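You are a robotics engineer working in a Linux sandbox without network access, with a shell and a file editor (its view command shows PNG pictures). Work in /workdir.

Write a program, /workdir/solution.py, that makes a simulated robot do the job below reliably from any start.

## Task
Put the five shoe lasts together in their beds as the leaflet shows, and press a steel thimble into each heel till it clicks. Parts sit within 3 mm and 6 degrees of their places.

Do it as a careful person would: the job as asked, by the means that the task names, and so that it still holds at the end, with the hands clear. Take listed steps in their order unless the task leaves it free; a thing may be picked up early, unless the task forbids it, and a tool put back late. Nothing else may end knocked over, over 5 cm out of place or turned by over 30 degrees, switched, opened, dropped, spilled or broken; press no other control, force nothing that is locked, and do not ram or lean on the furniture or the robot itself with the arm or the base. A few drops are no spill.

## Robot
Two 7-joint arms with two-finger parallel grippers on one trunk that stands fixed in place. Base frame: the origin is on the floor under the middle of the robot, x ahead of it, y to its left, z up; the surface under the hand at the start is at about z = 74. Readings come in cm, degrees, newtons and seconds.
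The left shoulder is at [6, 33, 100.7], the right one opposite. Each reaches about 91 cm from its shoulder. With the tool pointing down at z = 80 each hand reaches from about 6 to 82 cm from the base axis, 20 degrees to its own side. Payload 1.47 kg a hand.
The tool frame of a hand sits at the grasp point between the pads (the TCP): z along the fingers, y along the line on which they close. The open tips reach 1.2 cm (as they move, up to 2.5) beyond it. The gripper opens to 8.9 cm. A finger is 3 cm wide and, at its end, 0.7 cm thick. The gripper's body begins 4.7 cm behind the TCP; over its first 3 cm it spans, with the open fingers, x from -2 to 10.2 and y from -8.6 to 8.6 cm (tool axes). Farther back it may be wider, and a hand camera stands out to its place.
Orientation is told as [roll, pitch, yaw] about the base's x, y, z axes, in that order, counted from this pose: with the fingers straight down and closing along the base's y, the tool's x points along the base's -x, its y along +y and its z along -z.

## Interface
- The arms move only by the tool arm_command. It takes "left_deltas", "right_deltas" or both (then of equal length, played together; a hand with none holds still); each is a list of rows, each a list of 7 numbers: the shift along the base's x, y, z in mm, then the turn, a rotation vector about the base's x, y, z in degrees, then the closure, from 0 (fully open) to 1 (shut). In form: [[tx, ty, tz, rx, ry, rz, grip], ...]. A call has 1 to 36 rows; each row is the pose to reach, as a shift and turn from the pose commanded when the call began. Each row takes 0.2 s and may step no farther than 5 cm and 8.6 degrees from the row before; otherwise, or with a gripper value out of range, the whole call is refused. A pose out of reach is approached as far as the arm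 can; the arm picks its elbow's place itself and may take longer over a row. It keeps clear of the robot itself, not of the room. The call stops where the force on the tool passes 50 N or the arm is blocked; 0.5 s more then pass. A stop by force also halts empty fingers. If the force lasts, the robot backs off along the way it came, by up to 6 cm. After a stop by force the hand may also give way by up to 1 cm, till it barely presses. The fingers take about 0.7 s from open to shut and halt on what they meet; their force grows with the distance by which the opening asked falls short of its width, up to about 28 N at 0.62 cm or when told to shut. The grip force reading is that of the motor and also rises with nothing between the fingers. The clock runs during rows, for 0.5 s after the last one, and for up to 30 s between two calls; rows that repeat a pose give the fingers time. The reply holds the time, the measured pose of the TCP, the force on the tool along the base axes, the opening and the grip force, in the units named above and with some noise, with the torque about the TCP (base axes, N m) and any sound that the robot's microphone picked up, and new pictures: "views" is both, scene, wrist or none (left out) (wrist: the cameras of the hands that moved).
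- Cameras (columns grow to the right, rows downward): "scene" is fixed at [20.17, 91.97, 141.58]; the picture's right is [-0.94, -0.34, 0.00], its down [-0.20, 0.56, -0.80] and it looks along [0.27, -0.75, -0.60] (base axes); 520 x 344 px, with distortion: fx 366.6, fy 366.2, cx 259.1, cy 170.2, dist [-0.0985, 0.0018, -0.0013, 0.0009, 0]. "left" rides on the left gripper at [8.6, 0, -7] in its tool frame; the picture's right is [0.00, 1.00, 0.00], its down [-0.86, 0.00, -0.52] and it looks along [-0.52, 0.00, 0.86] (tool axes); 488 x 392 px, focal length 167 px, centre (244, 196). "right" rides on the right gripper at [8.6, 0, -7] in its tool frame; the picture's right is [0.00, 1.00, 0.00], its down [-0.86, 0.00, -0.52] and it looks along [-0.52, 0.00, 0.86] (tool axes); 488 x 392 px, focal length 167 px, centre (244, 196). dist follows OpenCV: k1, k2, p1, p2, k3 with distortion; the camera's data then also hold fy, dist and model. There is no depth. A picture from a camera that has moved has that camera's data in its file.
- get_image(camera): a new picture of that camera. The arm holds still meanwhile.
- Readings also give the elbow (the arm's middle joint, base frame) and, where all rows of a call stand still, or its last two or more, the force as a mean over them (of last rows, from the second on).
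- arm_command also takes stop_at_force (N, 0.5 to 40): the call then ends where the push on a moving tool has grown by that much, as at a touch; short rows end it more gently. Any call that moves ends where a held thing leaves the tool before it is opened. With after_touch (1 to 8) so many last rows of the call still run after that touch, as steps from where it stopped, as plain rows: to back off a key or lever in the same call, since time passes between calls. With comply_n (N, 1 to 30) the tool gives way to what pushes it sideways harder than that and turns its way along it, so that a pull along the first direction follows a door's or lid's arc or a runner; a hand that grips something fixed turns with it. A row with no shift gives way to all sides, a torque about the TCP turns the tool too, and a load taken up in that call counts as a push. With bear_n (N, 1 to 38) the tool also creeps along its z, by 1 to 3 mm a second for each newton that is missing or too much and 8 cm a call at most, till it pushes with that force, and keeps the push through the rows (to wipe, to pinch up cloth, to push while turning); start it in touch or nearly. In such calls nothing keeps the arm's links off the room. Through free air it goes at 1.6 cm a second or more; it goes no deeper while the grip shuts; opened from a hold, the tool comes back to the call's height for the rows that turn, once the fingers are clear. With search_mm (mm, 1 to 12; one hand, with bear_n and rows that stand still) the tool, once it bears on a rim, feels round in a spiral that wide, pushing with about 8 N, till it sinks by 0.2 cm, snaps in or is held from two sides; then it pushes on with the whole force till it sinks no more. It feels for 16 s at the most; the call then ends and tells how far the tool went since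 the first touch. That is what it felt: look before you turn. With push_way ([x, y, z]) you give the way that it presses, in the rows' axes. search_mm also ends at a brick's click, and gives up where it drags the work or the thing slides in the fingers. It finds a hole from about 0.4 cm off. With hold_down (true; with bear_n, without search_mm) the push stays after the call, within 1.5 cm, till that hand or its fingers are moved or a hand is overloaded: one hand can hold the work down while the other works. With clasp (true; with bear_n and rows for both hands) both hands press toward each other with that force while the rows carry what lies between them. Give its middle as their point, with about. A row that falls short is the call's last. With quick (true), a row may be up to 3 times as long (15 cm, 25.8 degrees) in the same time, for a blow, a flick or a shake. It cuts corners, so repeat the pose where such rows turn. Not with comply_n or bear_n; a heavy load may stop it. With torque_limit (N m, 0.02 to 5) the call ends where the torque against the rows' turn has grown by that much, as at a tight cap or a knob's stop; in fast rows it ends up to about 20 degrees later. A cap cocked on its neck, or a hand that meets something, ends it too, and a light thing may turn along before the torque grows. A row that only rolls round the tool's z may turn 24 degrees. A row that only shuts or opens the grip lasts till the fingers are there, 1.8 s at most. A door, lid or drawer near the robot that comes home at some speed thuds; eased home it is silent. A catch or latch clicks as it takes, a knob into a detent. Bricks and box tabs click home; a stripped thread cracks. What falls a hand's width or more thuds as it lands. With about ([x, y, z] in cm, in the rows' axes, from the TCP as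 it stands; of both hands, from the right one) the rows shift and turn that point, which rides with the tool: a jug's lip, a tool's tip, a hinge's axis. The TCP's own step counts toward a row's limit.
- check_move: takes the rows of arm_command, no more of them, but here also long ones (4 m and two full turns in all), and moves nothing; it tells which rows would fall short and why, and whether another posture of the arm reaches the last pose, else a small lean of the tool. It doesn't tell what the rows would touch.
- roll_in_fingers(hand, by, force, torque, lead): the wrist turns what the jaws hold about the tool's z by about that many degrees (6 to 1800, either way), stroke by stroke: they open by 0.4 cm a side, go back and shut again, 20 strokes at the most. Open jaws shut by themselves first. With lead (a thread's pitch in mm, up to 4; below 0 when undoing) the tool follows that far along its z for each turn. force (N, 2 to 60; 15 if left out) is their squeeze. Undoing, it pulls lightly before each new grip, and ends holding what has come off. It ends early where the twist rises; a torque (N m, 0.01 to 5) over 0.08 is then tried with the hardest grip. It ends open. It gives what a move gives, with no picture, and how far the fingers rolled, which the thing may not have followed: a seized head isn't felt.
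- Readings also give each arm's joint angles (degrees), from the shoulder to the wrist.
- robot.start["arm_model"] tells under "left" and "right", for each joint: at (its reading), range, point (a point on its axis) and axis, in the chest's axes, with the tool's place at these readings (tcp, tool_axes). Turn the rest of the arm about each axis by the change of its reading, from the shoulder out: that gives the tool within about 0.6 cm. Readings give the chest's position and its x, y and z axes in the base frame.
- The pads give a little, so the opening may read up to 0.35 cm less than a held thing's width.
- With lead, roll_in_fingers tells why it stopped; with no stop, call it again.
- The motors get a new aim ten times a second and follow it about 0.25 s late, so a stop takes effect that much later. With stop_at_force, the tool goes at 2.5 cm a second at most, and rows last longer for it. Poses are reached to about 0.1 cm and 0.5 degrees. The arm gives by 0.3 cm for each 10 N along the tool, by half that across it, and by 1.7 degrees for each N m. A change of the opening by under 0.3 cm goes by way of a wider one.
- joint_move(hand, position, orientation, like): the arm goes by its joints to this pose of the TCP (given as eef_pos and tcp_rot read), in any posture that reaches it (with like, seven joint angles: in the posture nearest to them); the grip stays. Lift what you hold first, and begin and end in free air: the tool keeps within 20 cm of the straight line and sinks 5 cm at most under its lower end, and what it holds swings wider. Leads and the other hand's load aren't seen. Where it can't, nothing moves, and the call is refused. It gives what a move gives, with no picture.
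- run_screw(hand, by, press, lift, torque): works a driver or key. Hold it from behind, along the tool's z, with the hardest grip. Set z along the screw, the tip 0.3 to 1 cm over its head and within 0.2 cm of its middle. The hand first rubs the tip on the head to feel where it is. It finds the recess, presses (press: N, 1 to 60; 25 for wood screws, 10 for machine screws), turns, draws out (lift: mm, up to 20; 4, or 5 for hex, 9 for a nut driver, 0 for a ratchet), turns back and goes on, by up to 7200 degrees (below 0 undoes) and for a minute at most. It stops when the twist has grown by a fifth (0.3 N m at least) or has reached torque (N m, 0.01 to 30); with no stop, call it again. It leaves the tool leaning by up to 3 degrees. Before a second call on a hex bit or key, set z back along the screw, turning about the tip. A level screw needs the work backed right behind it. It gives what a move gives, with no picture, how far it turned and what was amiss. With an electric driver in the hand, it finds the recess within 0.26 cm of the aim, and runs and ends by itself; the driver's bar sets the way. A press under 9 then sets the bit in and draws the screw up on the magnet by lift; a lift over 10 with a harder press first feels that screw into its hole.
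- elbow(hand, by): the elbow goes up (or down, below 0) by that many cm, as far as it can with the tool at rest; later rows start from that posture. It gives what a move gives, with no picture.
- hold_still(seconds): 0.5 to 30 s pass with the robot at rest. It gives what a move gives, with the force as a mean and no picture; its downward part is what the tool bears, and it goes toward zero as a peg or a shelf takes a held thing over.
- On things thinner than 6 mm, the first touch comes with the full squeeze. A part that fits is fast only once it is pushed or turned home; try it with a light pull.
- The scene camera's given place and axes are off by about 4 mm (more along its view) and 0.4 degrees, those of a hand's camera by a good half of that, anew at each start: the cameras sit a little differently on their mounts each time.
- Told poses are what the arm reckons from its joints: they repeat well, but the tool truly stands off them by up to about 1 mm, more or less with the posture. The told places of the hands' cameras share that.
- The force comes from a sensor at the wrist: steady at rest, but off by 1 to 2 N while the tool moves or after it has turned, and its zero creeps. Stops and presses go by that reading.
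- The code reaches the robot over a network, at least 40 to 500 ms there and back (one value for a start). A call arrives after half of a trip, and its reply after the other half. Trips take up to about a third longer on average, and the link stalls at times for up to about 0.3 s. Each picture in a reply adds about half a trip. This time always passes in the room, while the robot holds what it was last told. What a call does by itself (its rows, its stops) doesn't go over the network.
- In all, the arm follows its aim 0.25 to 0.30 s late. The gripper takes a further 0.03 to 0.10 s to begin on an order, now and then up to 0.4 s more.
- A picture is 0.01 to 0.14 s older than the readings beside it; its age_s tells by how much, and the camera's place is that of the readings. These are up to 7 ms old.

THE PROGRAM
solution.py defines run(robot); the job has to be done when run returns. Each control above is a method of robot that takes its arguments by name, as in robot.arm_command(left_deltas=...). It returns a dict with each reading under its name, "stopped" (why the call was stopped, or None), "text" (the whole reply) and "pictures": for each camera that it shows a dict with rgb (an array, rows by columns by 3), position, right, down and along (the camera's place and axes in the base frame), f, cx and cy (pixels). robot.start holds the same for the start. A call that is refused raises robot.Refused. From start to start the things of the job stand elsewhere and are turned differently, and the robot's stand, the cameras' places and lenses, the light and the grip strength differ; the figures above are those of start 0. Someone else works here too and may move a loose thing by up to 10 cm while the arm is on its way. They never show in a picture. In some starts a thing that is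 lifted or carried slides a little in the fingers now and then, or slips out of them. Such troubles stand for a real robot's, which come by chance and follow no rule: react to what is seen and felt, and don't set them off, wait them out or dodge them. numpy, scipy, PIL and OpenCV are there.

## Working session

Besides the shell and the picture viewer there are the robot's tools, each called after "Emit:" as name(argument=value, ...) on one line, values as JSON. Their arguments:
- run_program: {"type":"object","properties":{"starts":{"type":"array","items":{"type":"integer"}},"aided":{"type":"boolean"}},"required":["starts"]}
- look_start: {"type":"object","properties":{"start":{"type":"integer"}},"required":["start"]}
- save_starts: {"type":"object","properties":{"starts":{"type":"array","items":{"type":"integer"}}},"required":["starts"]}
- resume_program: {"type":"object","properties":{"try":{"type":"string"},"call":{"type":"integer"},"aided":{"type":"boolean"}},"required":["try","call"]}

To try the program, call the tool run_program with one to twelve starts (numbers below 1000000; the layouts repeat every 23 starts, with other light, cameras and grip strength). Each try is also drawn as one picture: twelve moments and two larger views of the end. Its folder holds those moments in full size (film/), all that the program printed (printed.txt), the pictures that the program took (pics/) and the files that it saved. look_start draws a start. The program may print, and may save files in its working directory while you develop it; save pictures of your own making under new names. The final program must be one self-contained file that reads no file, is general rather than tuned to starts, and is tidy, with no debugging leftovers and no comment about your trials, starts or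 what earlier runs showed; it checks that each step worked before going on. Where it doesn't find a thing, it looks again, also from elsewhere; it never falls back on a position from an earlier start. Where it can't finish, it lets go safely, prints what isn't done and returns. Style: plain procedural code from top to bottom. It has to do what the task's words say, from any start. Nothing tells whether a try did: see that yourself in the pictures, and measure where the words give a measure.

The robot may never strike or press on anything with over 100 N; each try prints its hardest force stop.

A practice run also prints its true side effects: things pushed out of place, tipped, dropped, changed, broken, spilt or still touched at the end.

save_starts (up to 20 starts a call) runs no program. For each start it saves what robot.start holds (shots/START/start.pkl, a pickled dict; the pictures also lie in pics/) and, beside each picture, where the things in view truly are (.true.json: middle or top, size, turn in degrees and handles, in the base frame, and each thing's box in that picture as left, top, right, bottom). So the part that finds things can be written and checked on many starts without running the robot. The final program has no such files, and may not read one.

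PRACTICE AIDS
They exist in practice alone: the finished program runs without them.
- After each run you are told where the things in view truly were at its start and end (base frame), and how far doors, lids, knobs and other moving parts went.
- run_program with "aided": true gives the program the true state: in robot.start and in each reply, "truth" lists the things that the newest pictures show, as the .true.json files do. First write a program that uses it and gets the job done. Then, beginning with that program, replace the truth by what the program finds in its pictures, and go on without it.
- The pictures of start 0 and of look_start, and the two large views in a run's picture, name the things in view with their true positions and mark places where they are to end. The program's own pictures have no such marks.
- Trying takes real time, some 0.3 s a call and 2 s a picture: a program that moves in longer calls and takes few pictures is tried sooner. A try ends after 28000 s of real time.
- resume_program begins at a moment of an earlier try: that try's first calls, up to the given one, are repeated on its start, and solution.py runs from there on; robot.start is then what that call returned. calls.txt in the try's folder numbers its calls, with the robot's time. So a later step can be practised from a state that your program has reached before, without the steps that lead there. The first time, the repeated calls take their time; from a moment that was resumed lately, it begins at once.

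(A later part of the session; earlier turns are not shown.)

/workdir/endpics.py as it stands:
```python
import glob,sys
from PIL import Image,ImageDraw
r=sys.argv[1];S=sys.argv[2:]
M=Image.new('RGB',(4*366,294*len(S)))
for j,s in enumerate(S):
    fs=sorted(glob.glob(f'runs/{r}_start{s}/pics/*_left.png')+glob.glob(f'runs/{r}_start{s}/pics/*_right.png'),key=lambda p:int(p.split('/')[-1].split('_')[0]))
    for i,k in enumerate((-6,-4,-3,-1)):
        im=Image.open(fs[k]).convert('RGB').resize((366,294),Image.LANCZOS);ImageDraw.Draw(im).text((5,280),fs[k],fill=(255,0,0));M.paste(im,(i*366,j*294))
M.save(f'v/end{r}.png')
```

View /workdir/v/end038.png

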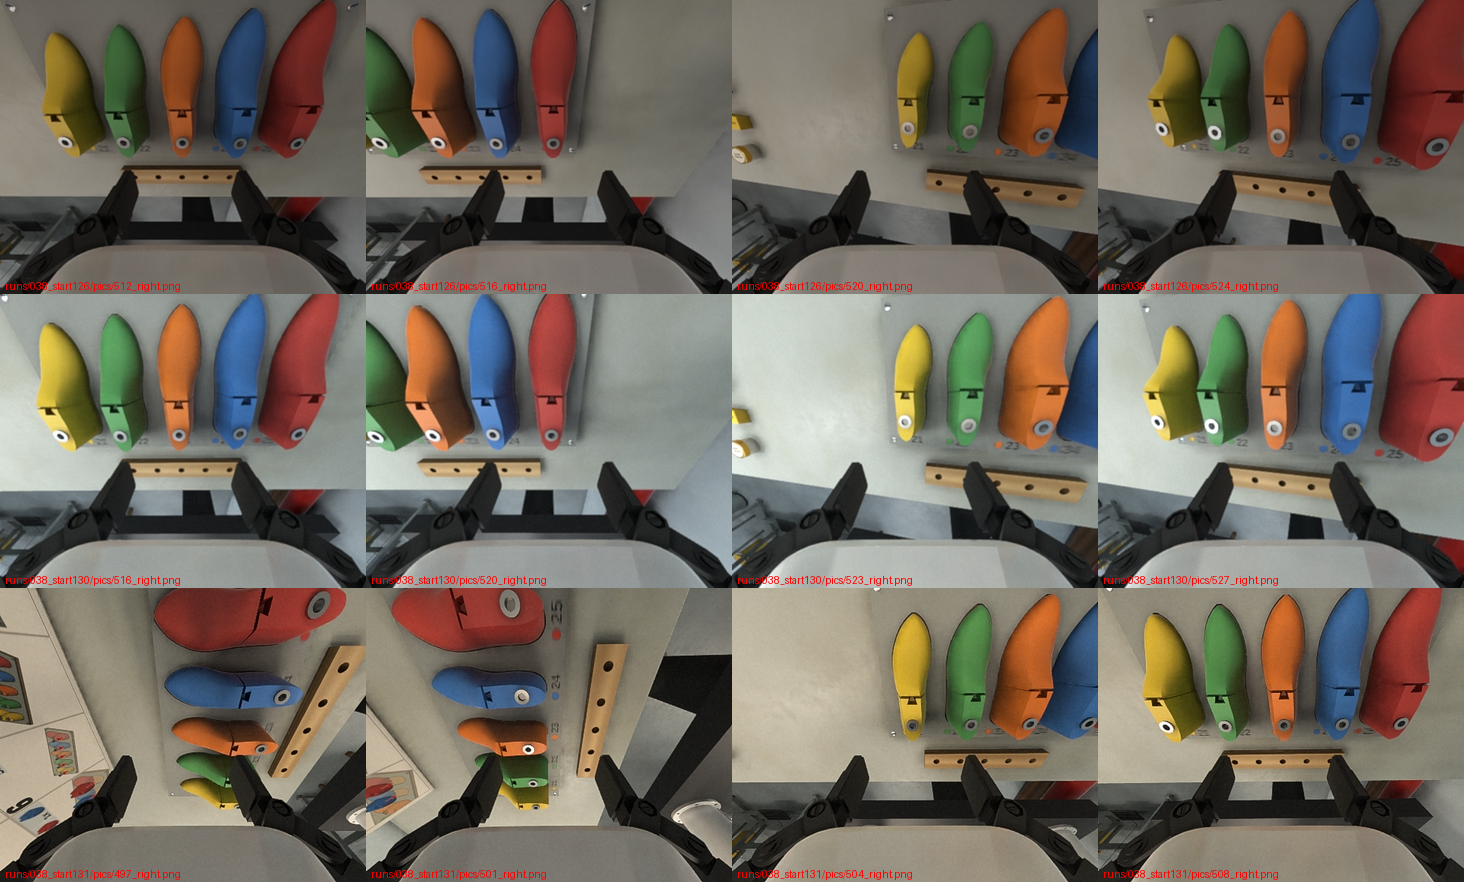

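Emit:
run_program(starts=[158,159,160,161,162,163,164,165,167,168,169])

```text
start 158: the program ran to its end; ended at 690 s after 465 calls; force stops 0; side effects: none; picture: runs/039_start158/film.png
truly, at the start (base frame, cm): yellow last forepart middle [63.3, 30.5, 76.7], turned -85.0 degrees; yellow last heel middle [55.7, -27.0, 76.8], turned 132.0 degrees; green last forepart middle [49.1, 25.1, 76.7], turned 150.0 degrees; green last heel middle [79.9, -3.2, 76.8], turned -156.0 degrees; orange last forepart middle [60.5, 50.5, 76.7], turned 75.0 degrees; orange last heel middle [68.8, -34.0, 76.8], turned -101.0 degrees; blue last forepart middle [76.2, 30.7, 76.7], turned -100.0 degrees; blue last heel middle [75.2, -22.3, 76.8], turned 129.0 degrees; red last forepart middle [45.9, 37.6, 76.7], turned -89.0 degrees; red last heel middle [58.3, -36.9, 76.8], turned 17.0 degrees; steel thimble middle [76.4, 3.6, 75.4], turned 3.0 degrees; steel thimble middle [53.1, -19.9, 75.4], turned 140.0 degrees; steel thimble middle [45.2, -16.8, 75.4], turned -68.0 degrees; steel thimble middle [67.6, -23.1, 75.4], turned 20.0 degrees; steel thimble middle [43.0, 7.5, 75.4], turned 142.0 degrees; thimble block middle [47.5, 3.0, 74.8], turned -90.0 degrees
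truly, at the end (base frame, cm): yellow last forepart middle [66.0, 17.8, 77.9], turned -90.0 degrees; yellow last heel middle [59.2, 17.9, 78.0], turned -90.0 degrees; green last forepart middle [66.4, 10.4, 77.9], turned -90.0 degrees; green last heel middle [59.2, 10.5, 78.0], turned -90.0 degrees; orange last forepart middle [66.8, 3.1, 77.9], turned -90.0 degrees; orange last heel middle [59.4, 3.1, 78.0], turned -90.0 degrees; blue last forepart middle [67.4, -4.3, 77.9], turned -90.0 degrees; blue last heel middle [59.6, -4.2, 78.0], turned -90.0 degrees; red last forepart middle [67.9, -11.8, 77.9], turned -90.0 degrees; red last heel middle [59.8, -11.6, 78.0], turned -90.0 degrees; steel thimble middle [58.7, 10.4, 79.7], turned -75.0 degrees; steel thimble middle [58.9, -4.3, 79.7], turned -104.0 degrees; steel thimble middle [58.7, 3.0, 79.7], turned -69.0 degrees; steel thimble middle [58.9, -11.7, 79.7], turned 27.0 degrees; steel thimble middle [58.8, 17.8, 79.7], turned -105.0 degrees
truly, parts that move: pink box inner wall turns from 90 (shut) to 0 (open) degrees: 0 at the start, 0 to 0 on the way, 0 at the end
All five lasts are together in their beds, each with its thimble clicked in.

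start 159: the program ran to its end; ended at 849 s after 540 calls; force stops 0; side effects: none; picture: runs/039_start159/film.png
truly, at the start (base frame, cm): yellow last forepart middle [80.7, 34.4, 76.7], turned 12.0 degrees; yellow last heel middle [51.9, -10.9, 76.8], turned -87.0 degrees; green last forepart middle [52.2, 54.2, 76.7], turned -167.0 degrees; green last heel middle [68.2, -22.9, 76.8], turned 44.0 degrees; orange last forepart middle [88.0, 49.7, 76.7], turned 25.0 degrees; orange last heel middle [57.2, -24.7, 76.8], turned 78.0 degrees; blue last forepart middle [52.4, 39.7, 76.7], turned -43.0 degrees; blue last heel middle [85.9, -20.6, 76.8], turned 139.0 degrees; red last forepart middle [68.7, 46.2, 76.7], turned 56.0 degrees; red last heel middle [53.4, -33.8, 76.8], turned 162.0 degrees; steel thimble middle [57.3, 31.5, 75.4], turned -18.0 degrees; steel thimble middle [53.5, 26.6, 75.4], turned -175.0 degrees; steel thimble middle [68.4, 35.0, 75.4], turned -78.0 degrees; steel thimble middle [57.9, 16.7, 75.4], turned -67.0 degrees; steel thimble middle [57.6, -3.1, 75.4], turned -72.0 degrees; thimble block middle [52.5, 8.0, 74.8], turned -90.0 degrees
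truly, at the end (base frame, cm): yellow last forepart middle [71.0, 22.8, 77.9], turned -90.0 degrees; yellow last heel middle [64.2, 22.9, 78.0], turned -91.0 degrees; green last forepart middle [71.4, 15.4, 77.9], turned -90.0 degrees; green last heel middle [64.3, 15.5, 78.0], turned -90.0 degrees; orange last forepart middle [71.9, 8.0, 77.9], turned -90.0 degrees; orange last heel middle [64.4, 8.1, 78.0], turned -90.0 degrees; blue last forepart middle [72.3, 0.6, 77.9], turned -90.0 degrees; blue last heel middle [64.5, 0.7, 78.0], turned -91.0 degrees; red last forepart middle [72.7, -6.8, 77.9], turned -90.0 degrees; red last heel middle [64.6, -6.6, 78.0], turned -90.0 degrees; steel thimble middle [63.8, 15.4, 79.7], turned -8.0 degrees; steel thimble middle [63.8, 8.0, 79.7], turned 106.0 degrees; steel thimble middle [63.8, 22.8, 79.7], turned 123.0 degrees; steel thimble middle [63.7, 0.6, 79.7], turned 45.0 degrees; steel thimble middle [63.7, -6.7, 79.7], turned 41.0 degrees
All five lasts are together in their beds, each with its thimble clicked in.

start 160: the program ran to its end; ended at 711 s after 480 calls; force stops 0; side effects: none; picture: runs/039_start160/film.png
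truly, at the start (base frame, cm): yellow last forepart middle [65.0, 33.2, 76.7], turned 176.0 degrees; yellow last heel middle [63.5, -25.3, 76.8], turned -88.0 degrees; green last forepart middle [50.1, 22.3, 76.7], turned -78.0 degrees; green last heel middle [50.6, -35.1, 76.8], turned 87.0 degrees; orange last forepart middle [44.3, 43.5, 76.7], turned -99.0 degrees; orange last heel middle [71.7, -0.8, 76.8], turned -136.0 degrees; blue last forepart middle [78.9, 24.7, 76.7], turned -176.0 degrees; blue last heel middle [43.6, -24.9, 76.8], turned -46.0 degrees; red last forepart middle [43.1, 31.8, 76.7], turned -101.0 degrees; red last heel middle [67.3, -34.2, 76.8], turned 170.0 degrees; steel thimble middle [45.3, 15.9, 75.4], turned 31.0 degrees; steel thimble middle [69.4, -9.2, 75.4], turned 134.0 degrees; steel thimble middle [37.1, 7.3, 75.4], turned -176.0 degrees; steel thimble middle [38.5, 14.4, 75.4], turned -67.0 degrees; steel thimble middle [54.8, -29.3, 75.4], turned -80.0 degrees; thimble block middle [42.5, -2.0, 74.8], turned -90.0 degrees
truly, at the end (base frame, cm): yellow last forepart middle [60.8, 12.9, 77.9], turned -89.0 degrees; yellow last heel middle [54.1, 12.9, 78.0], turned -89.0 degrees; green last forepart middle [61.5, 5.5, 77.9], turned -91.0 degrees; green last heel middle [54.4, 5.7, 78.0], turned -91.0 degrees; orange last forepart middle [61.9, -1.9, 77.9], turned -90.0 degrees; orange last heel middle [54.5, -1.9, 78.0], turned -90.0 degrees; blue last forepart middle [62.3, -9.3, 77.9], turned -90.0 degrees; blue last heel middle [54.5, -9.2, 78.0], turned -90.0 degrees; red last forepart middle [62.8, -16.7, 77.9], turned -90.0 degrees; red last heel middle [54.7, -16.6, 78.0], turned -90.0 degrees; steel thimble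 middle [53.7, 12.8, 79.7], turned 37.0 degrees; steel thimble middle [53.7, -9.3, 79.7], turned -59.0 degrees; steel thimble middle [53.8, -2.0, 79.7], turned -134.0 degrees; steel thimble middle [53.8, 5.6, 79.7], turned -164.0 degrees; steel thimble middle [53.8, -16.7, 79.7], turned -88.0 degrees; cream jar middle [44.5, 54.5, 75.5], turned -90.0 degrees
All five lasts are together in their beds, each with its thimble clicked in.

start 161: the program ran to its end; ended at 848 s after 459 calls; force stops 0; side effects: none; picture: runs/039_start161/film.png
truly, at the start (base frame, cm): yellow last forepart middle [74.2, 13.5, 76.7], turned -166.0 degrees; yellow last heel middle [64.8, -33.2, 76.8], turned 83.0 degrees; green last forepart middle [41.8, 48.5, 76.7], turned -148.0 degrees; green last heel middle [44.4, -25.2, 76.8], turned 121.0 degrees; orange last forepart middle [64.1, 49.4, 76.7], turned 71.0 degrees; orange last heel middle [80.5, -32.3, 76.8], turned 158.0 degrees; blue last forepart middle [57.4, 27.5, 76.7], turned -168.0 degrees; blue last heel middle [67.4, -21.9, 76.8], turned -171.0 degrees; red last forepart middle [60.2, 38.5, 76.7], turned -79.0 degrees; red last heel middle [53.8, -24.3, 76.8], turned 83.0 degrees; steel thimble middle [38.8, -1.5, 74.7], turned 96.0 degrees; steel thimble middle [39.3, 32.2, 75.4], turned 155.0 degrees; steel thimble middle [37.4, -6.1, 75.4], turned -29.0 degrees; steel thimble middle [40.2, 26.3, 75.4], turned -5.0 degrees; steel thimble middle [42.1, 15.9, 75.4], turned 168.0 degrees; thimble block middle [43.7, -2.5, 74.8], turned -88.0 degrees
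truly, at the end (base frame, cm): green last forepart middle [61.4, 10.4, 77.9], turned -90.0 degrees; green last heel middle [54.3, 10.4, 78.0], turned -90.0 degrees; orange last forepart middle [61.8, 3.0, 77.9], turned -90.0 degrees; orange last heel middle [54.4, 3.1, 78.0], turned -90.0 degrees; blue last forepart middle [62.4, -4.4, 77.9], turned -90.0 degrees; blue last heel middle [54.6, -4.3, 78.0], turned -90.0 degrees; red last forepart middle [62.9, -11.8, 77.9], turned -90.0 degrees; red last heel middle [54.8, -11.7, 78.0], turned -90.0 degrees; steel thimble middle [53.9, -11.9, 79.7], turned 58.0 degrees; steel thimble middle [53.7, 3.0, 79.7], turned -151.0 degrees; steel thimble middle [53.8, -4.4, 79.7], turned -133.0 degrees; cream jar middle [44.5, 59.5, 75.5], turned -90.0 degrees
All five lasts are together in their beds, each with its thimble clicked in.

start 162: the program ran to its end; ended at 778 s after 469 calls; force stops 0; side effects: none; picture: runs/039_start162/film.png
truly, at the start (base frame, cm): yellow last forepart middle [81.2, 30.9, 76.7], turned 11.0 degrees; yellow last heel middle [57.1, -37.5, 76.8], turned 174.0 degrees; green last forepart middle [46.1, 12.2, 76.7], turned -147.0 degrees; green last heel middle [64.9, -37.6, 76.8], turned -105.0 degrees; orange last forepart middle [61.7, 32.2, 76.7], turned -4.0 degrees; orange last heel middle [79.1, -21.1, 76.8], turned -44.0 degrees; blue last forepart middle [74.3, 16.5, 76.7], turned 30.0 degrees; blue last heel middle [45.1, -25.5, 76.8], turned -103.0 degrees; red last forepart middle [51.0, 26.7, 76.7], turned -95.0 degrees; red last heel middle [74.5, -33.5, 76.8], turned -33.0 degrees; steel thimble middle [50.5, -11.9, 75.4], turned 31.0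 degrees; steel thimble middle [45.4, 20.1, 75.4], turned 58.0 degrees; steel thimble middle [41.6, 21.7, 75.4], turned 19.0 degrees; steel thimble middle [45.8, -32.9, 75.4], turned -152.0 degrees; steel thimble middle [50.2, -48.5, 75.4], turned 15.0 degrees; thimble block middle [47.5, -7.0, 74.8], turned -90.0 degrees
truly, at the end (base frame, cm): yellow last forepart middle [65.8, 7.8, 77.9], turned -90.0 degrees; yellow last heel middle [59.1, 7.9, 78.0], turned -90.0 degrees; green last forepart middle [66.4, 0.4, 77.9], turned -90.0 degrees; green last heel middle [59.3, 0.5, 78.0], turned -90.0 degrees; orange last forepart middle [66.9, -7.0, 77.9], turned -90.0 degrees; orange last heel middle [59.5, -6.8, 78.0], turned -90.0 degrees; blue last forepart middle [67.4, -14.3, 77.9], turned -90.0 degrees; blue last heel middle [59.6, -14.2, 78.0], turned -89.0 degrees; red last forepart middle [67.9, -21.8, 77.9], turned -90.0 degrees; red last heel middle [59.8, -21.6, 78.0], turned -90.0 degrees; steel thimble middle [58.8, -6.9, 79.7], turned -164.0 degrees; steel thimble middle [58.8, 0.4, 79.7], turned 39.0 degrees; steel thimble middle [58.7, 7.8, 79.7], turned 23.0 degrees; steel thimble middle [58.8, -14.3, 79.7], turned 139.0 degrees; steel thimble middle [58.9, -21.7, 79.7], turned -45.0 degrees
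All five lasts are together in their beds, each with its thimble clicked in.

start 163: the program ran to its end; ended at 666 s after 433 calls; force stops 0; side effects: none; picture: runs/039_start163/film.png
truly, at the start (base frame, cm): yellow last forepart middle [66.8, 37.2, 76.7], turned 124.0 degrees; yellow last heel middle [79.2, -5.2, 76.8], turned 139.0 degrees; green last forepart middle [50.8, 23.2, 76.7], turned -81.0 degrees; green last heel middle [70.4, -30.7, 76.8], turned 63.0 degrees; orange last forepart middle [55.5, 42.1, 76.7], turned -159.0 degrees; orange last heel middle [58.1, -28.3, 76.8], turned -8.0 degrees; blue last forepart middle [66.1, 24.2, 76.7], turned -74.0 degrees; blue last heel middle [80.8, -32.8, 76.8], turned 123.0 degrees; red last forepart middle [41.6, 34.8, 76.7], turned 72.0 degrees; red last heel middle [55.8, -40.1, 76.8], turned 96.0 degrees; steel thimble middle [74.7, 10.5, 75.4], turned 57.0 degrees; steel thimble middle [49.1, 16.4, 75.4], turned 131.0 degrees; steel thimble middle [79.2, 14.6, 75.4], turned 11.0 degrees; steel thimble middle [41.9, 0.2, 75.4], turned -58.0 degrees; steel thimble middle [42.5, -20.5, 75.4], turned -106.0 degrees; thimble block middle [47.5, -2.0, 74.8], turned -90.0 degrees
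truly, at the end (base frame, cm): yellow last forepart middle [66.0, 12.8, 77.9], turned -90.0 degrees; yellow last heel middle [59.2, 12.9, 78.0], turned -90.0 degrees; green last forepart middle [66.4, 5.4, 77.9], turned -90.0 degrees; green last heel middle [59.3, 5.4, 78.0], turned -90.0 degrees; orange last forepart middle [66.8, -2.0, 77.9], turned -90.0 degrees; orange last heel middle [59.3, -1.8, 78.0], turned -91.0 degrees; blue last forepart middle [67.3, -9.4, 77.9], turned -90.0 degrees; blue last heel middle [59.5, -9.3, 78.0], turned -90.0 degrees; red last forepart middle [67.9, -16.7, 77.9], turned -90.0 degrees; red last heel middle [59.8, -16.7, 78.0], turned -90.0 degrees; steel thimble middle [58.7, -1.9, 79.7], turned -168.0 degrees; steel thimble middle [58.8, 12.8, 79.7], turned -50.0 degrees; steel thimble middle [58.8, 5.3, 79.7], turned -9.0 degrees; steel thimble middle [58.7, -9.4, 79.7], turned -42.0 degrees; steel thimble middle [58.9, -16.8, 79.7], turned -106.0 degrees
All five lasts are together in their beds, each with its thimble clicked in.

start 164: the program ran to its end; ended at 758 s after 456 calls; force stops 0; side effects: none; picture: runs/039_start164/film.png
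truly, at the start (base frame, cm): yellow last forepart middle [74.9, 53.3, 76.7], turned -78.0 degrees; yellow last heel middle [85.5, -1.5, 76.8], turned -27.0 degrees; green last forepart middle [54.0, 32.5, 76.7], turned -108.0 degrees; green last heel middle [49.1, -9.8, 76.8], turned -17.0 degrees; orange last forepart middle [59.5, 45.5, 76.7], turned 90.0 degrees; orange last heel middle [54.8, -18.9, 76.8], turned 21.0 degrees; blue last forepart middle [68.8, 34.9, 76.7], turned 2.0 degrees; blue last heel middle [73.0, -16.1, 76.8], turned 130.0 degrees; red last forepart middle [83.1, 39.3, 76.7], turned 86.0 degrees; red last heel middle [75.8, -27.2, 76.8], turned 18.0 degrees; steel thimble middle [47.8, 1.6, 75.4], turned 70.0 degrees; steel thimble middle [83.2, 6.5, 75.4], turned -175.0 degrees; steel thimble middle [45.7, 19.5, 75.4], turned -166.0 degrees; steel thimble middle [48.6, 26.0, 75.4], turned -95.0 degrees; steel thimble middle [47.2, 8.1, 75.4], turned -16.0 degrees; thimble block middle [52.5, 8.0, 74.8], turned -90.0 degrees
truly, at the end (base frame, cm): yellow last forepart middle [70.9, 22.8, 77.9], turned -90.0 degrees; yellow last heel middle [64.0, 22.9, 78.0], turned -89.0 degrees; green last forepart middle [71.3, 15.4, 77.9], turned -90.0 degrees; green last heel middle [64.2, 15.5, 78.0], turned -90.0 degrees; orange last forepart middle [71.8, 8.0, 77.9], turned -91.0 degrees; orange last heel middle [64.3, 8.2, 78.0], turned -91.0 degrees; blue last forepart middle [72.3, 0.6, 77.9], turned -90.0 degrees; blue last heel middle [64.5, 0.7, 78.0], turned -90.0 degrees; red last forepart middle [72.8, -6.7, 77.9], turned -90.0 degrees; red last heel middle [64.6, -6.6, 78.0], turned -91.0 degrees; steel thimble middle [63.7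, 0.6, 79.7], turned -167.0 degrees; steel thimble middle [63.7, 15.4, 79.7], turned 76.0 degrees; steel thimble middle [63.6, 8.1, 79.7], turned 1.0 degrees
All five lasts are together in their beds, each with its thimble clicked in.

start 165: the program ran to its end; ended at 921 s after 493 calls; force stops 0; side effects: none; picture: runs/039_start165/film.png
truly, at the start (base frame, cm): yellow last forepart middle [60.7, 42.4, 76.7], turned 163.0 degrees; yellow last heel middle [56.8, -23.4, 76.8], turned -100.0 degrees; green last forepart middle [37.6, 32.4, 76.7], turned 168.0 degrees; green last heel middle [70.8, -29.2, 76.8], turned 101.0 degrees; orange last forepart middle [48.4, 41.6, 76.7], turned -131.0 degrees; orange last heel middle [55.2, -36.0, 76.8], turned -34.0 degrees; blue last forepart middle [65.2, 28.2, 76.7], turned -82.0 degrees; blue last heel middle [73.4, 7.2, 76.8], turned 85.0 degrees; red last forepart middle [50.3, 30.2, 76.7], turned -79.0 degrees; red last heel middle [39.4, -22.4, 76.8], turned -49.0 degrees; steel thimble middle [37.4, -8.0, 75.4], turned -79.0 degrees; steel thimble middle [49.6, -19.6, 75.4], turned -71.0 degrees; steel thimble middle [48.4, -27.8, 75.4], turned 38.0 degrees; steel thimble middle [56.4, -28.7, 75.4], turned 158.0 degrees; steel thimble middle [68.2, -19.0, 75.4], turned 160.0 degrees; thimble block middle [42.5, 3.0, 74.8], turned -90.0 degrees
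truly, at the end (base frame, cm): yellow last forepart middle [60.8, 17.8, 77.9], turned -91.0 degrees; yellow last heel middle [54.0, 18.0, 78.0], turned -91.0 degrees; green last forepart middle [61.4, 10.5, 77.9], turned -90.0 degrees; green last heel middle [54.4, 10.5, 78.0], turned -89.0 degrees; orange last forepart middle [61.9, 3.1, 77.9], turned -90.0 degrees; orange last heel middle [54.4, 3.2, 78.0], turned -90.0 degrees; blue last forepart middle [62.4, -4.4, 77.9], turned -90.0 degrees; blue last heel middle [54.6, -4.2, 78.0], turned -90.0 degrees; red last forepart middle [62.7, -11.8, 77.9], turned -90.0 degrees; red last heel middle [54.6, -11.6, 78.0], turned -90.0 degrees; steel thimble middle [53.7, -11.7, 79.7], turned -42.0 degrees; steel thimble middle [53.8, 3.1, 79.7], turned 32.0 degrees; steel thimble middle [53.8, -4.3, 79.7], turned -115.0 degrees; cream jar middle [44.5, 59.5, 75.5], turned -90.0 degrees
At 748 s a thing slipped out of the fingers.
All five lasts are together in their beds, each with its thimble clicked in.

start 167: the program ran to its end; ended at 799 s after 470 calls; force stops 0; side effects: none; picture: runs/039_start167/film.png
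truly, at the start (base frame, cm): yellow last forepart middle [58.9, 24.1, 76.7], turned -88.0 degrees; yellow last heel middle [52.8, -33.0, 76.8], turned -30.0 degrees; green last forepart middle [46.1, 22.3, 76.7], turned -30.0 degrees; green last heel middle [75.0, -40.0, 76.8], turned -150.0 degrees; orange last forepart middle [67.5, 39.4, 76.7], turned 177.0 degrees; orange last heel middle [47.3, -46.5, 76.8], turned 168.0 degrees; blue last forepart middle [72.9, 22.2, 76.7], turned 62.0 degrees; blue last heel middle [63.5, -33.8, 76.8], turned 57.0 degrees; red last forepart middle [48.8, 38.9, 76.7], turned 66.0 degrees; red last heel middle [65.4, -45.5, 76.8], turned -60.0 degrees; steel thimble middle [53.6, 17.7, 75.4], turned -139.0 degrees; steel thimble middle [52.3, 5.8, 75.4], turned 164.0 degrees; steel thimble middle [43.1, -22.3, 75.4], turned 48.0 degrees; steel thimble middle [44.3, 10.0, 75.4], turned -146.0 degrees; steel thimble middle [77.8, -5.5, 75.4], turned 93.0 degrees; thimble block middle [47.5, -7.0, 74.8], turned -90.0 degrees
truly, at the end (base frame, cm): yellow last forepart middle [65.9, 7.8, 77.9], turned -90.0 degrees; yellow last heel middle [59.2, 7.9, 78.0], turned -90.0 degrees; green last forepart middle [66.4, 0.4, 77.9], turned -89.0 degrees; green last heel middle [59.4, 0.4, 78.0], turned -89.0 degrees; orange last forepart middle [66.9, -7.0, 77.9], turned -90.0 degrees; orange last heel middle [59.5, -6.9, 78.0], turned -90.0 degrees; blue last forepart middle [67.3, -14.3, 77.9], turned -90.0 degrees; blue last heel middle [59.5, -14.2, 78.0], turned -90.0 degrees; red last forepart middle [67.8, -21.7, 77.9], turned -89.0 degrees; red last heel middle [59.7, -21.7, 78.0], turned -89.0 degrees; steel thimble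 middle [58.8, 7.8, 79.7], turned -128.0 degrees; steel thimble middle [58.8, -7.0, 79.7], turned -5.0 degrees; steel thimble middle [58.8, -21.8, 79.7], turned 40.0 degrees; steel thimble middle [58.9, 0.3, 79.7], turned -148.0 degrees; steel thimble middle [58.7, -14.3, 79.7], turned -135.0 degrees
truly, parts that move: pink box inner wall turns from 90 (shut) to 0 (open) degrees: 0 at the start, 0 to 0 on the way, 0 at the end
All five lasts are together in their beds, each with its thimble clicked in.

start 168: the program ran to its end; ended at 703 s after 435 calls; force stops 0; side effects: none; picture: runs/039_start168/film.png
truly, at the start (base frame, cm): yellow last forepart middle [72.6, 46.0, 76.7], turned 15.0 degrees; yellow last heel middle [72.3, -11.4, 76.8], turned 180.0 degrees; green last forepart middle [42.9, 30.7, 76.7], turned -138.0 degrees; green last heel middle [68.3, -23.9, 76.8], turned 75.0 degrees; orange last forepart middle [42.6, 44.5, 76.7], turned -121.0 degrees; orange last heel middle [73.6, 2.2, 76.8], turned -69.0 degrees; blue last forepart middle [56.1, 33.6, 76.7], turned -86.0 degrees; blue last heel middle [42.1, -17.4, 76.8], turned -5.0 degrees; red last forepart middle [56.2, 46.9, 76.7], turned -83.0 degrees; red last heel middle [53.2, -29.4, 76.8], turned 146.0 degrees; steel thimble middle [74.6, 28.3, 75.4], turned -135.0 degrees; steel thimble middle [37.6, 11.0, 75.4], turned 39.0 degrees; steel thimble middle [44.3, -10.2, 75.4], turned 0.0 degrees; steel thimble middle [40.4, -7.4, 75.4], turned 175.0 degrees; steel thimble middle [65.5, -14.5, 75.4], turned -158.0 degrees; thimble block middle [42.5, 8.0, 74.8], turned -90.0 degrees
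truly, at the end (base frame, cm): yellow last forepart middle [60.8, 22.9, 77.9], turned -90.0 degrees; yellow last heel middle [54.1, 22.9, 78.0], turned -90.0 degrees; green last forepart middle [61.4, 15.4, 77.9], turned -90.0 degrees; green last heel middle [54.3, 15.5, 78.0], turned -90.0 degrees; orange last forepart middle [61.8, 8.1, 77.9], turned -90.0 degrees; orange last heel middle [54.4, 8.3, 78.0], turned -91.0 degrees; blue last forepart middle [62.3, 0.7, 77.9], turned -90.0 degrees; blue last heel middle [54.5, 0.7, 78.0], turned -90.0 degrees; red last forepart middle [62.8, -6.8, 77.9], turned -90.0 degrees; red last heel middle [54.7, -6.6, 78.0], turned -90.0 degrees; steel thimble middle [53.7, 22.8, 79.7], turned -135.0 degrees; steel thimble middle [53.8, 15.4, 79.7], turned 53.0 degrees; steel thimble middle [53.7, 0.6, 79.7], turned 14.0 degrees; steel thimble middle [53.7, 8.2, 79.7], turned -141.0 degrees; steel thimble middle [53.8, -6.7, 79.7], turned 68.0 degrees; cream jar middle [44.5, 64.5, 75.5], turned -90.0 degrees
All five lasts are together in their beds, each with its thimble clicked in.

start 169: the program ran to its end; ended at 903 s after 483 calls; force stops 0; side effects: none; picture: runs/039_start169/film.png
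truly, at the start (base frame, cm): yellow last forepart middle [61.4, 36.2, 76.7], turned 92.0 degrees; yellow last heel middle [69.3, -20.4, 76.8], turned -102.0 degrees; green last forepart middle [64.8, 54.7, 76.7], turned 5.0 degrees; green last heel middle [61.2, -31.0, 76.8], turned 48.0 degrees; orange last forepart middle [48.7, 52.0, 76.7], turned -63.0 degrees; orange last heel middle [71.4, -29.3, 76.8], turned 53.0 degrees; blue last forepart middle [78.9, 44.0, 76.7], turned -76.0 degrees; blue last heel middle [56.7, -19.6, 76.8], turned -115.0 degrees; red last forepart middle [47.7, 37.5, 76.7], turned -106.0 degrees; red last heel middle [46.3, -19.1, 76.8], turned 149.0 degrees; steel thimble middle [47.3, 23.8, 75.4], turned -16.0 degrees; steel thimble middle [50.6, 30.6, 75.4], turned -45.0 degrees; steel thimble middle [75.0, 22.3, 75.4], turned 148.0 degrees; steel thimble middle [43.0, 23.7, 75.4], turned -37.0 degrees; steel thimble middle [50.7, -10.2, 75.4], turned -30.0 degrees; thimble block middle [47.5, 8.0, 74.8], turned -90.0 degrees
truly, at the end (base frame, cm): yellow last forepart middle [66.0, 22.8, 77.9], turned -90.0 degrees; yellow last heel middle [59.2, 22.9, 78.0], turned -90.0 degrees; green last forepart middle [66.5, 15.4, 77.9], turned -90.0 degrees; green last heel middle [59.4, 15.4, 78.0], turned -90.0 degrees; orange last forepart middle [66.9, 8.0, 77.9], turned -90.0 degrees; orange last heel middle [59.5, 8.1, 78.0], turned -90.0 degrees; blue last forepart middle [67.3, 0.6, 77.9], turned -90.0 degrees; blue last heel middle [59.5, 0.6, 78.0], turned -90.0 degrees; red last heel middle [59.6, -6.7, 78.0], turned -91.0 degrees; steel thimble middle [58.9, 15.4, 79.7], turned -165.0 degrees; steel thimble middle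 [58.8, 22.8, 79.7], turned -120.0 degrees; steel thimble middle [58.8, 8.0, 79.7], turned -31.0 degrees
All five lasts are together in their beds, each with its thimble clicked in.
```

```bash
cd /workdir && cmp solution.py final_038.py && echo same && wc -l solution.py && python3 -m py_compile solution.py && python3 endpics.py 039 161 164 165 169; ls -la v/end039.png
```

```text
same
2113 solution.py
-rw-r--r-- 1 agent agent 2528561 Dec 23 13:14 v/end039.png
```

```bash
cd /workdir && grep -nE "open\(|pickle|imwrite|\.save\(|truth|np\.load|imread|start ?[0-9]+|TODO|debug|DEBUG" solution.py | head -20; sed -n 1,40p solution.py
```

```text
"""Put five shoe lasts together in their beds and press a thimble into each heel.

Lengths are in cm, angles in degrees, forces in N. Poses are 4 x 4 matrices in the base frame.
Both halves of a last share one frame: origin on the sole under the dovetail, x toward the toe, z up.
A thimble's frame has its origin in its foot and z toward its flange.
"""
import itertools

import cv2
import numpy as np
from scipy.interpolate import CubicSpline
from scipy.ndimage import gaussian_filter1d
from scipy.spatial.transform import Rotation

# ---------------------------------------------------------------- the robot

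HANDS = ("left", "right")
OTHER = {"left": "right", "right": "left"}
SIDE = {"left": 1, "right": -1}
SHOULDER = {"left": np.array([6, 33, 100.7]), "right": np.array([6, -33, 100.7])}
UPPER_ARM, FOREARM, WRIST_OFFSET, HAND_LENGTH = 29.77, 35.1, 7.6, 24.68
UPPER_ARM_CRANK, FOREARM_CRANK = 10.16, 12.75
OPEN, EMPTY = 8.9, 0.6
CAMERA_MOUNT = np.array([[0, -0.85627, -0.51653, 8.57],
                         [1, 0, 0, 0],
                         [0, -0.51653, 0.85627, -7.03],
                         [0, 0, 0, 1]])
X, Y, Z = np.eye(3)
POINT_DOWN = np.diag([-1.0, 1, -1, 1])

# ---------------------------------------------------------------- the bench

TABLE = 74.0
BED_FLOOR = TABLE + 1.2
PLATE_TOP = TABLE + 1.7
# The plate is screwed to the bench. Its frame is that of the middle last, and these are given in it.
PLATE_CORNERS = ((-9.2, -19.25), (10.95, 19.25))
BENCH_CORNERS = ((-23.6, -46.0), (38.0, 64.0))
WALL_Y = -55.0
BED_STEP = (0.265, -7.4, 0)
```

View /workdir/v/end039.png

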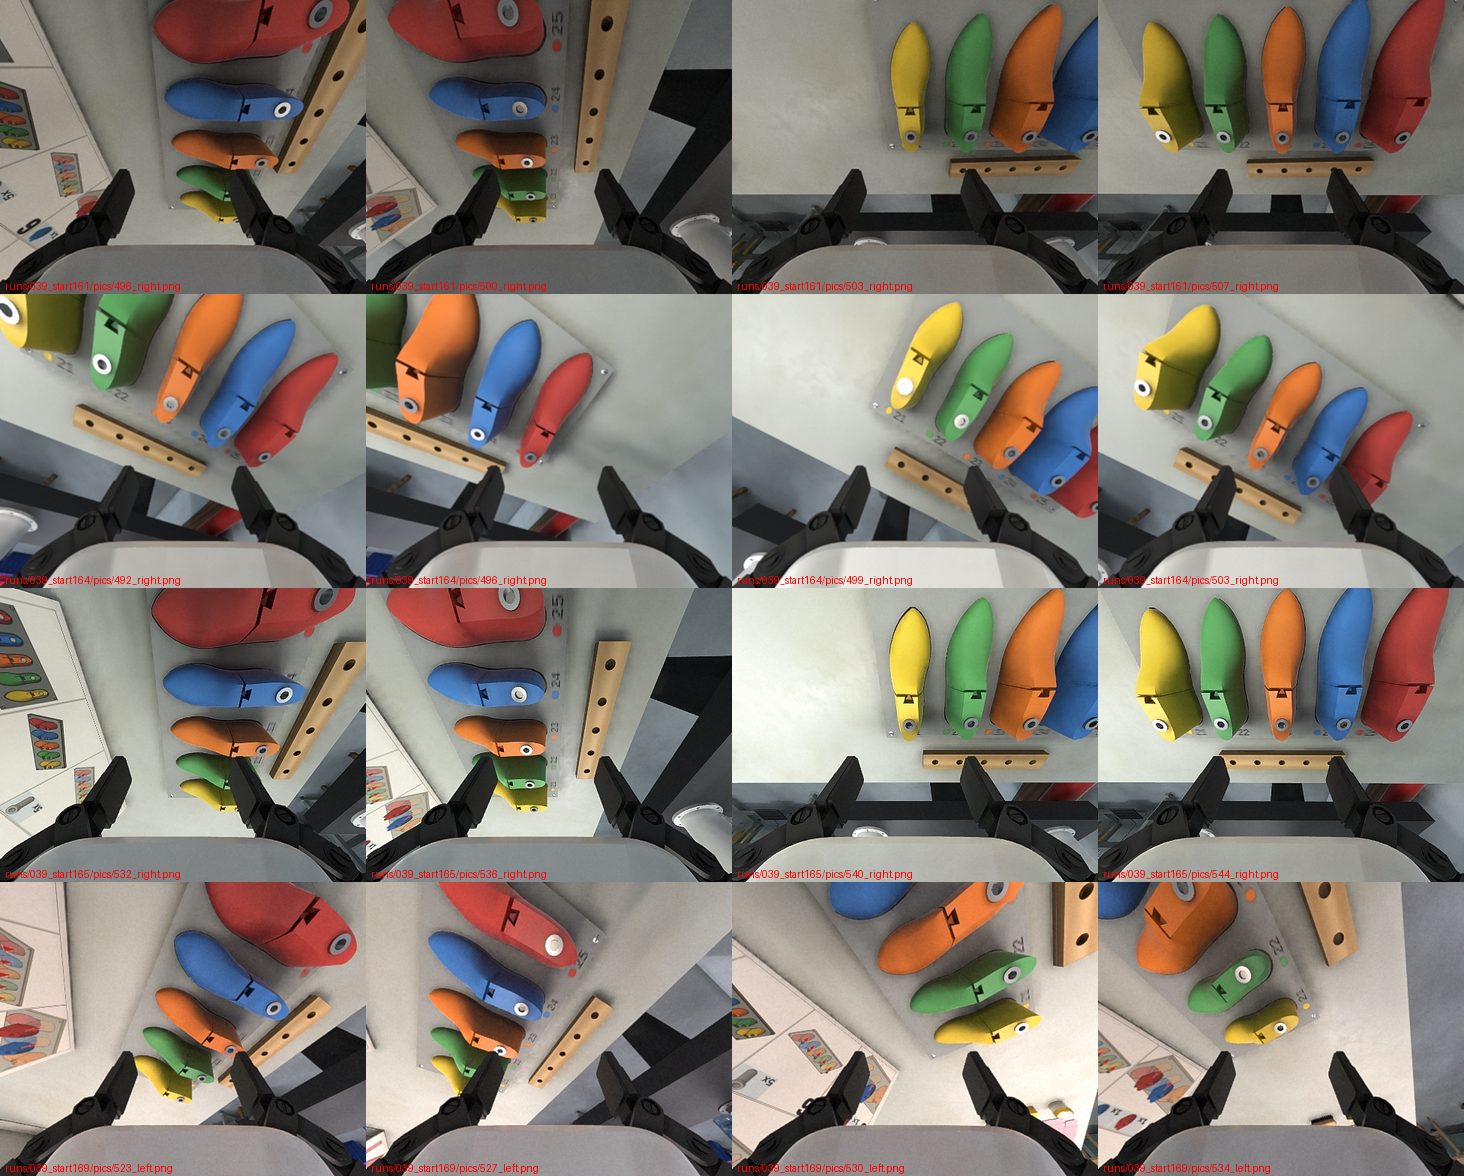

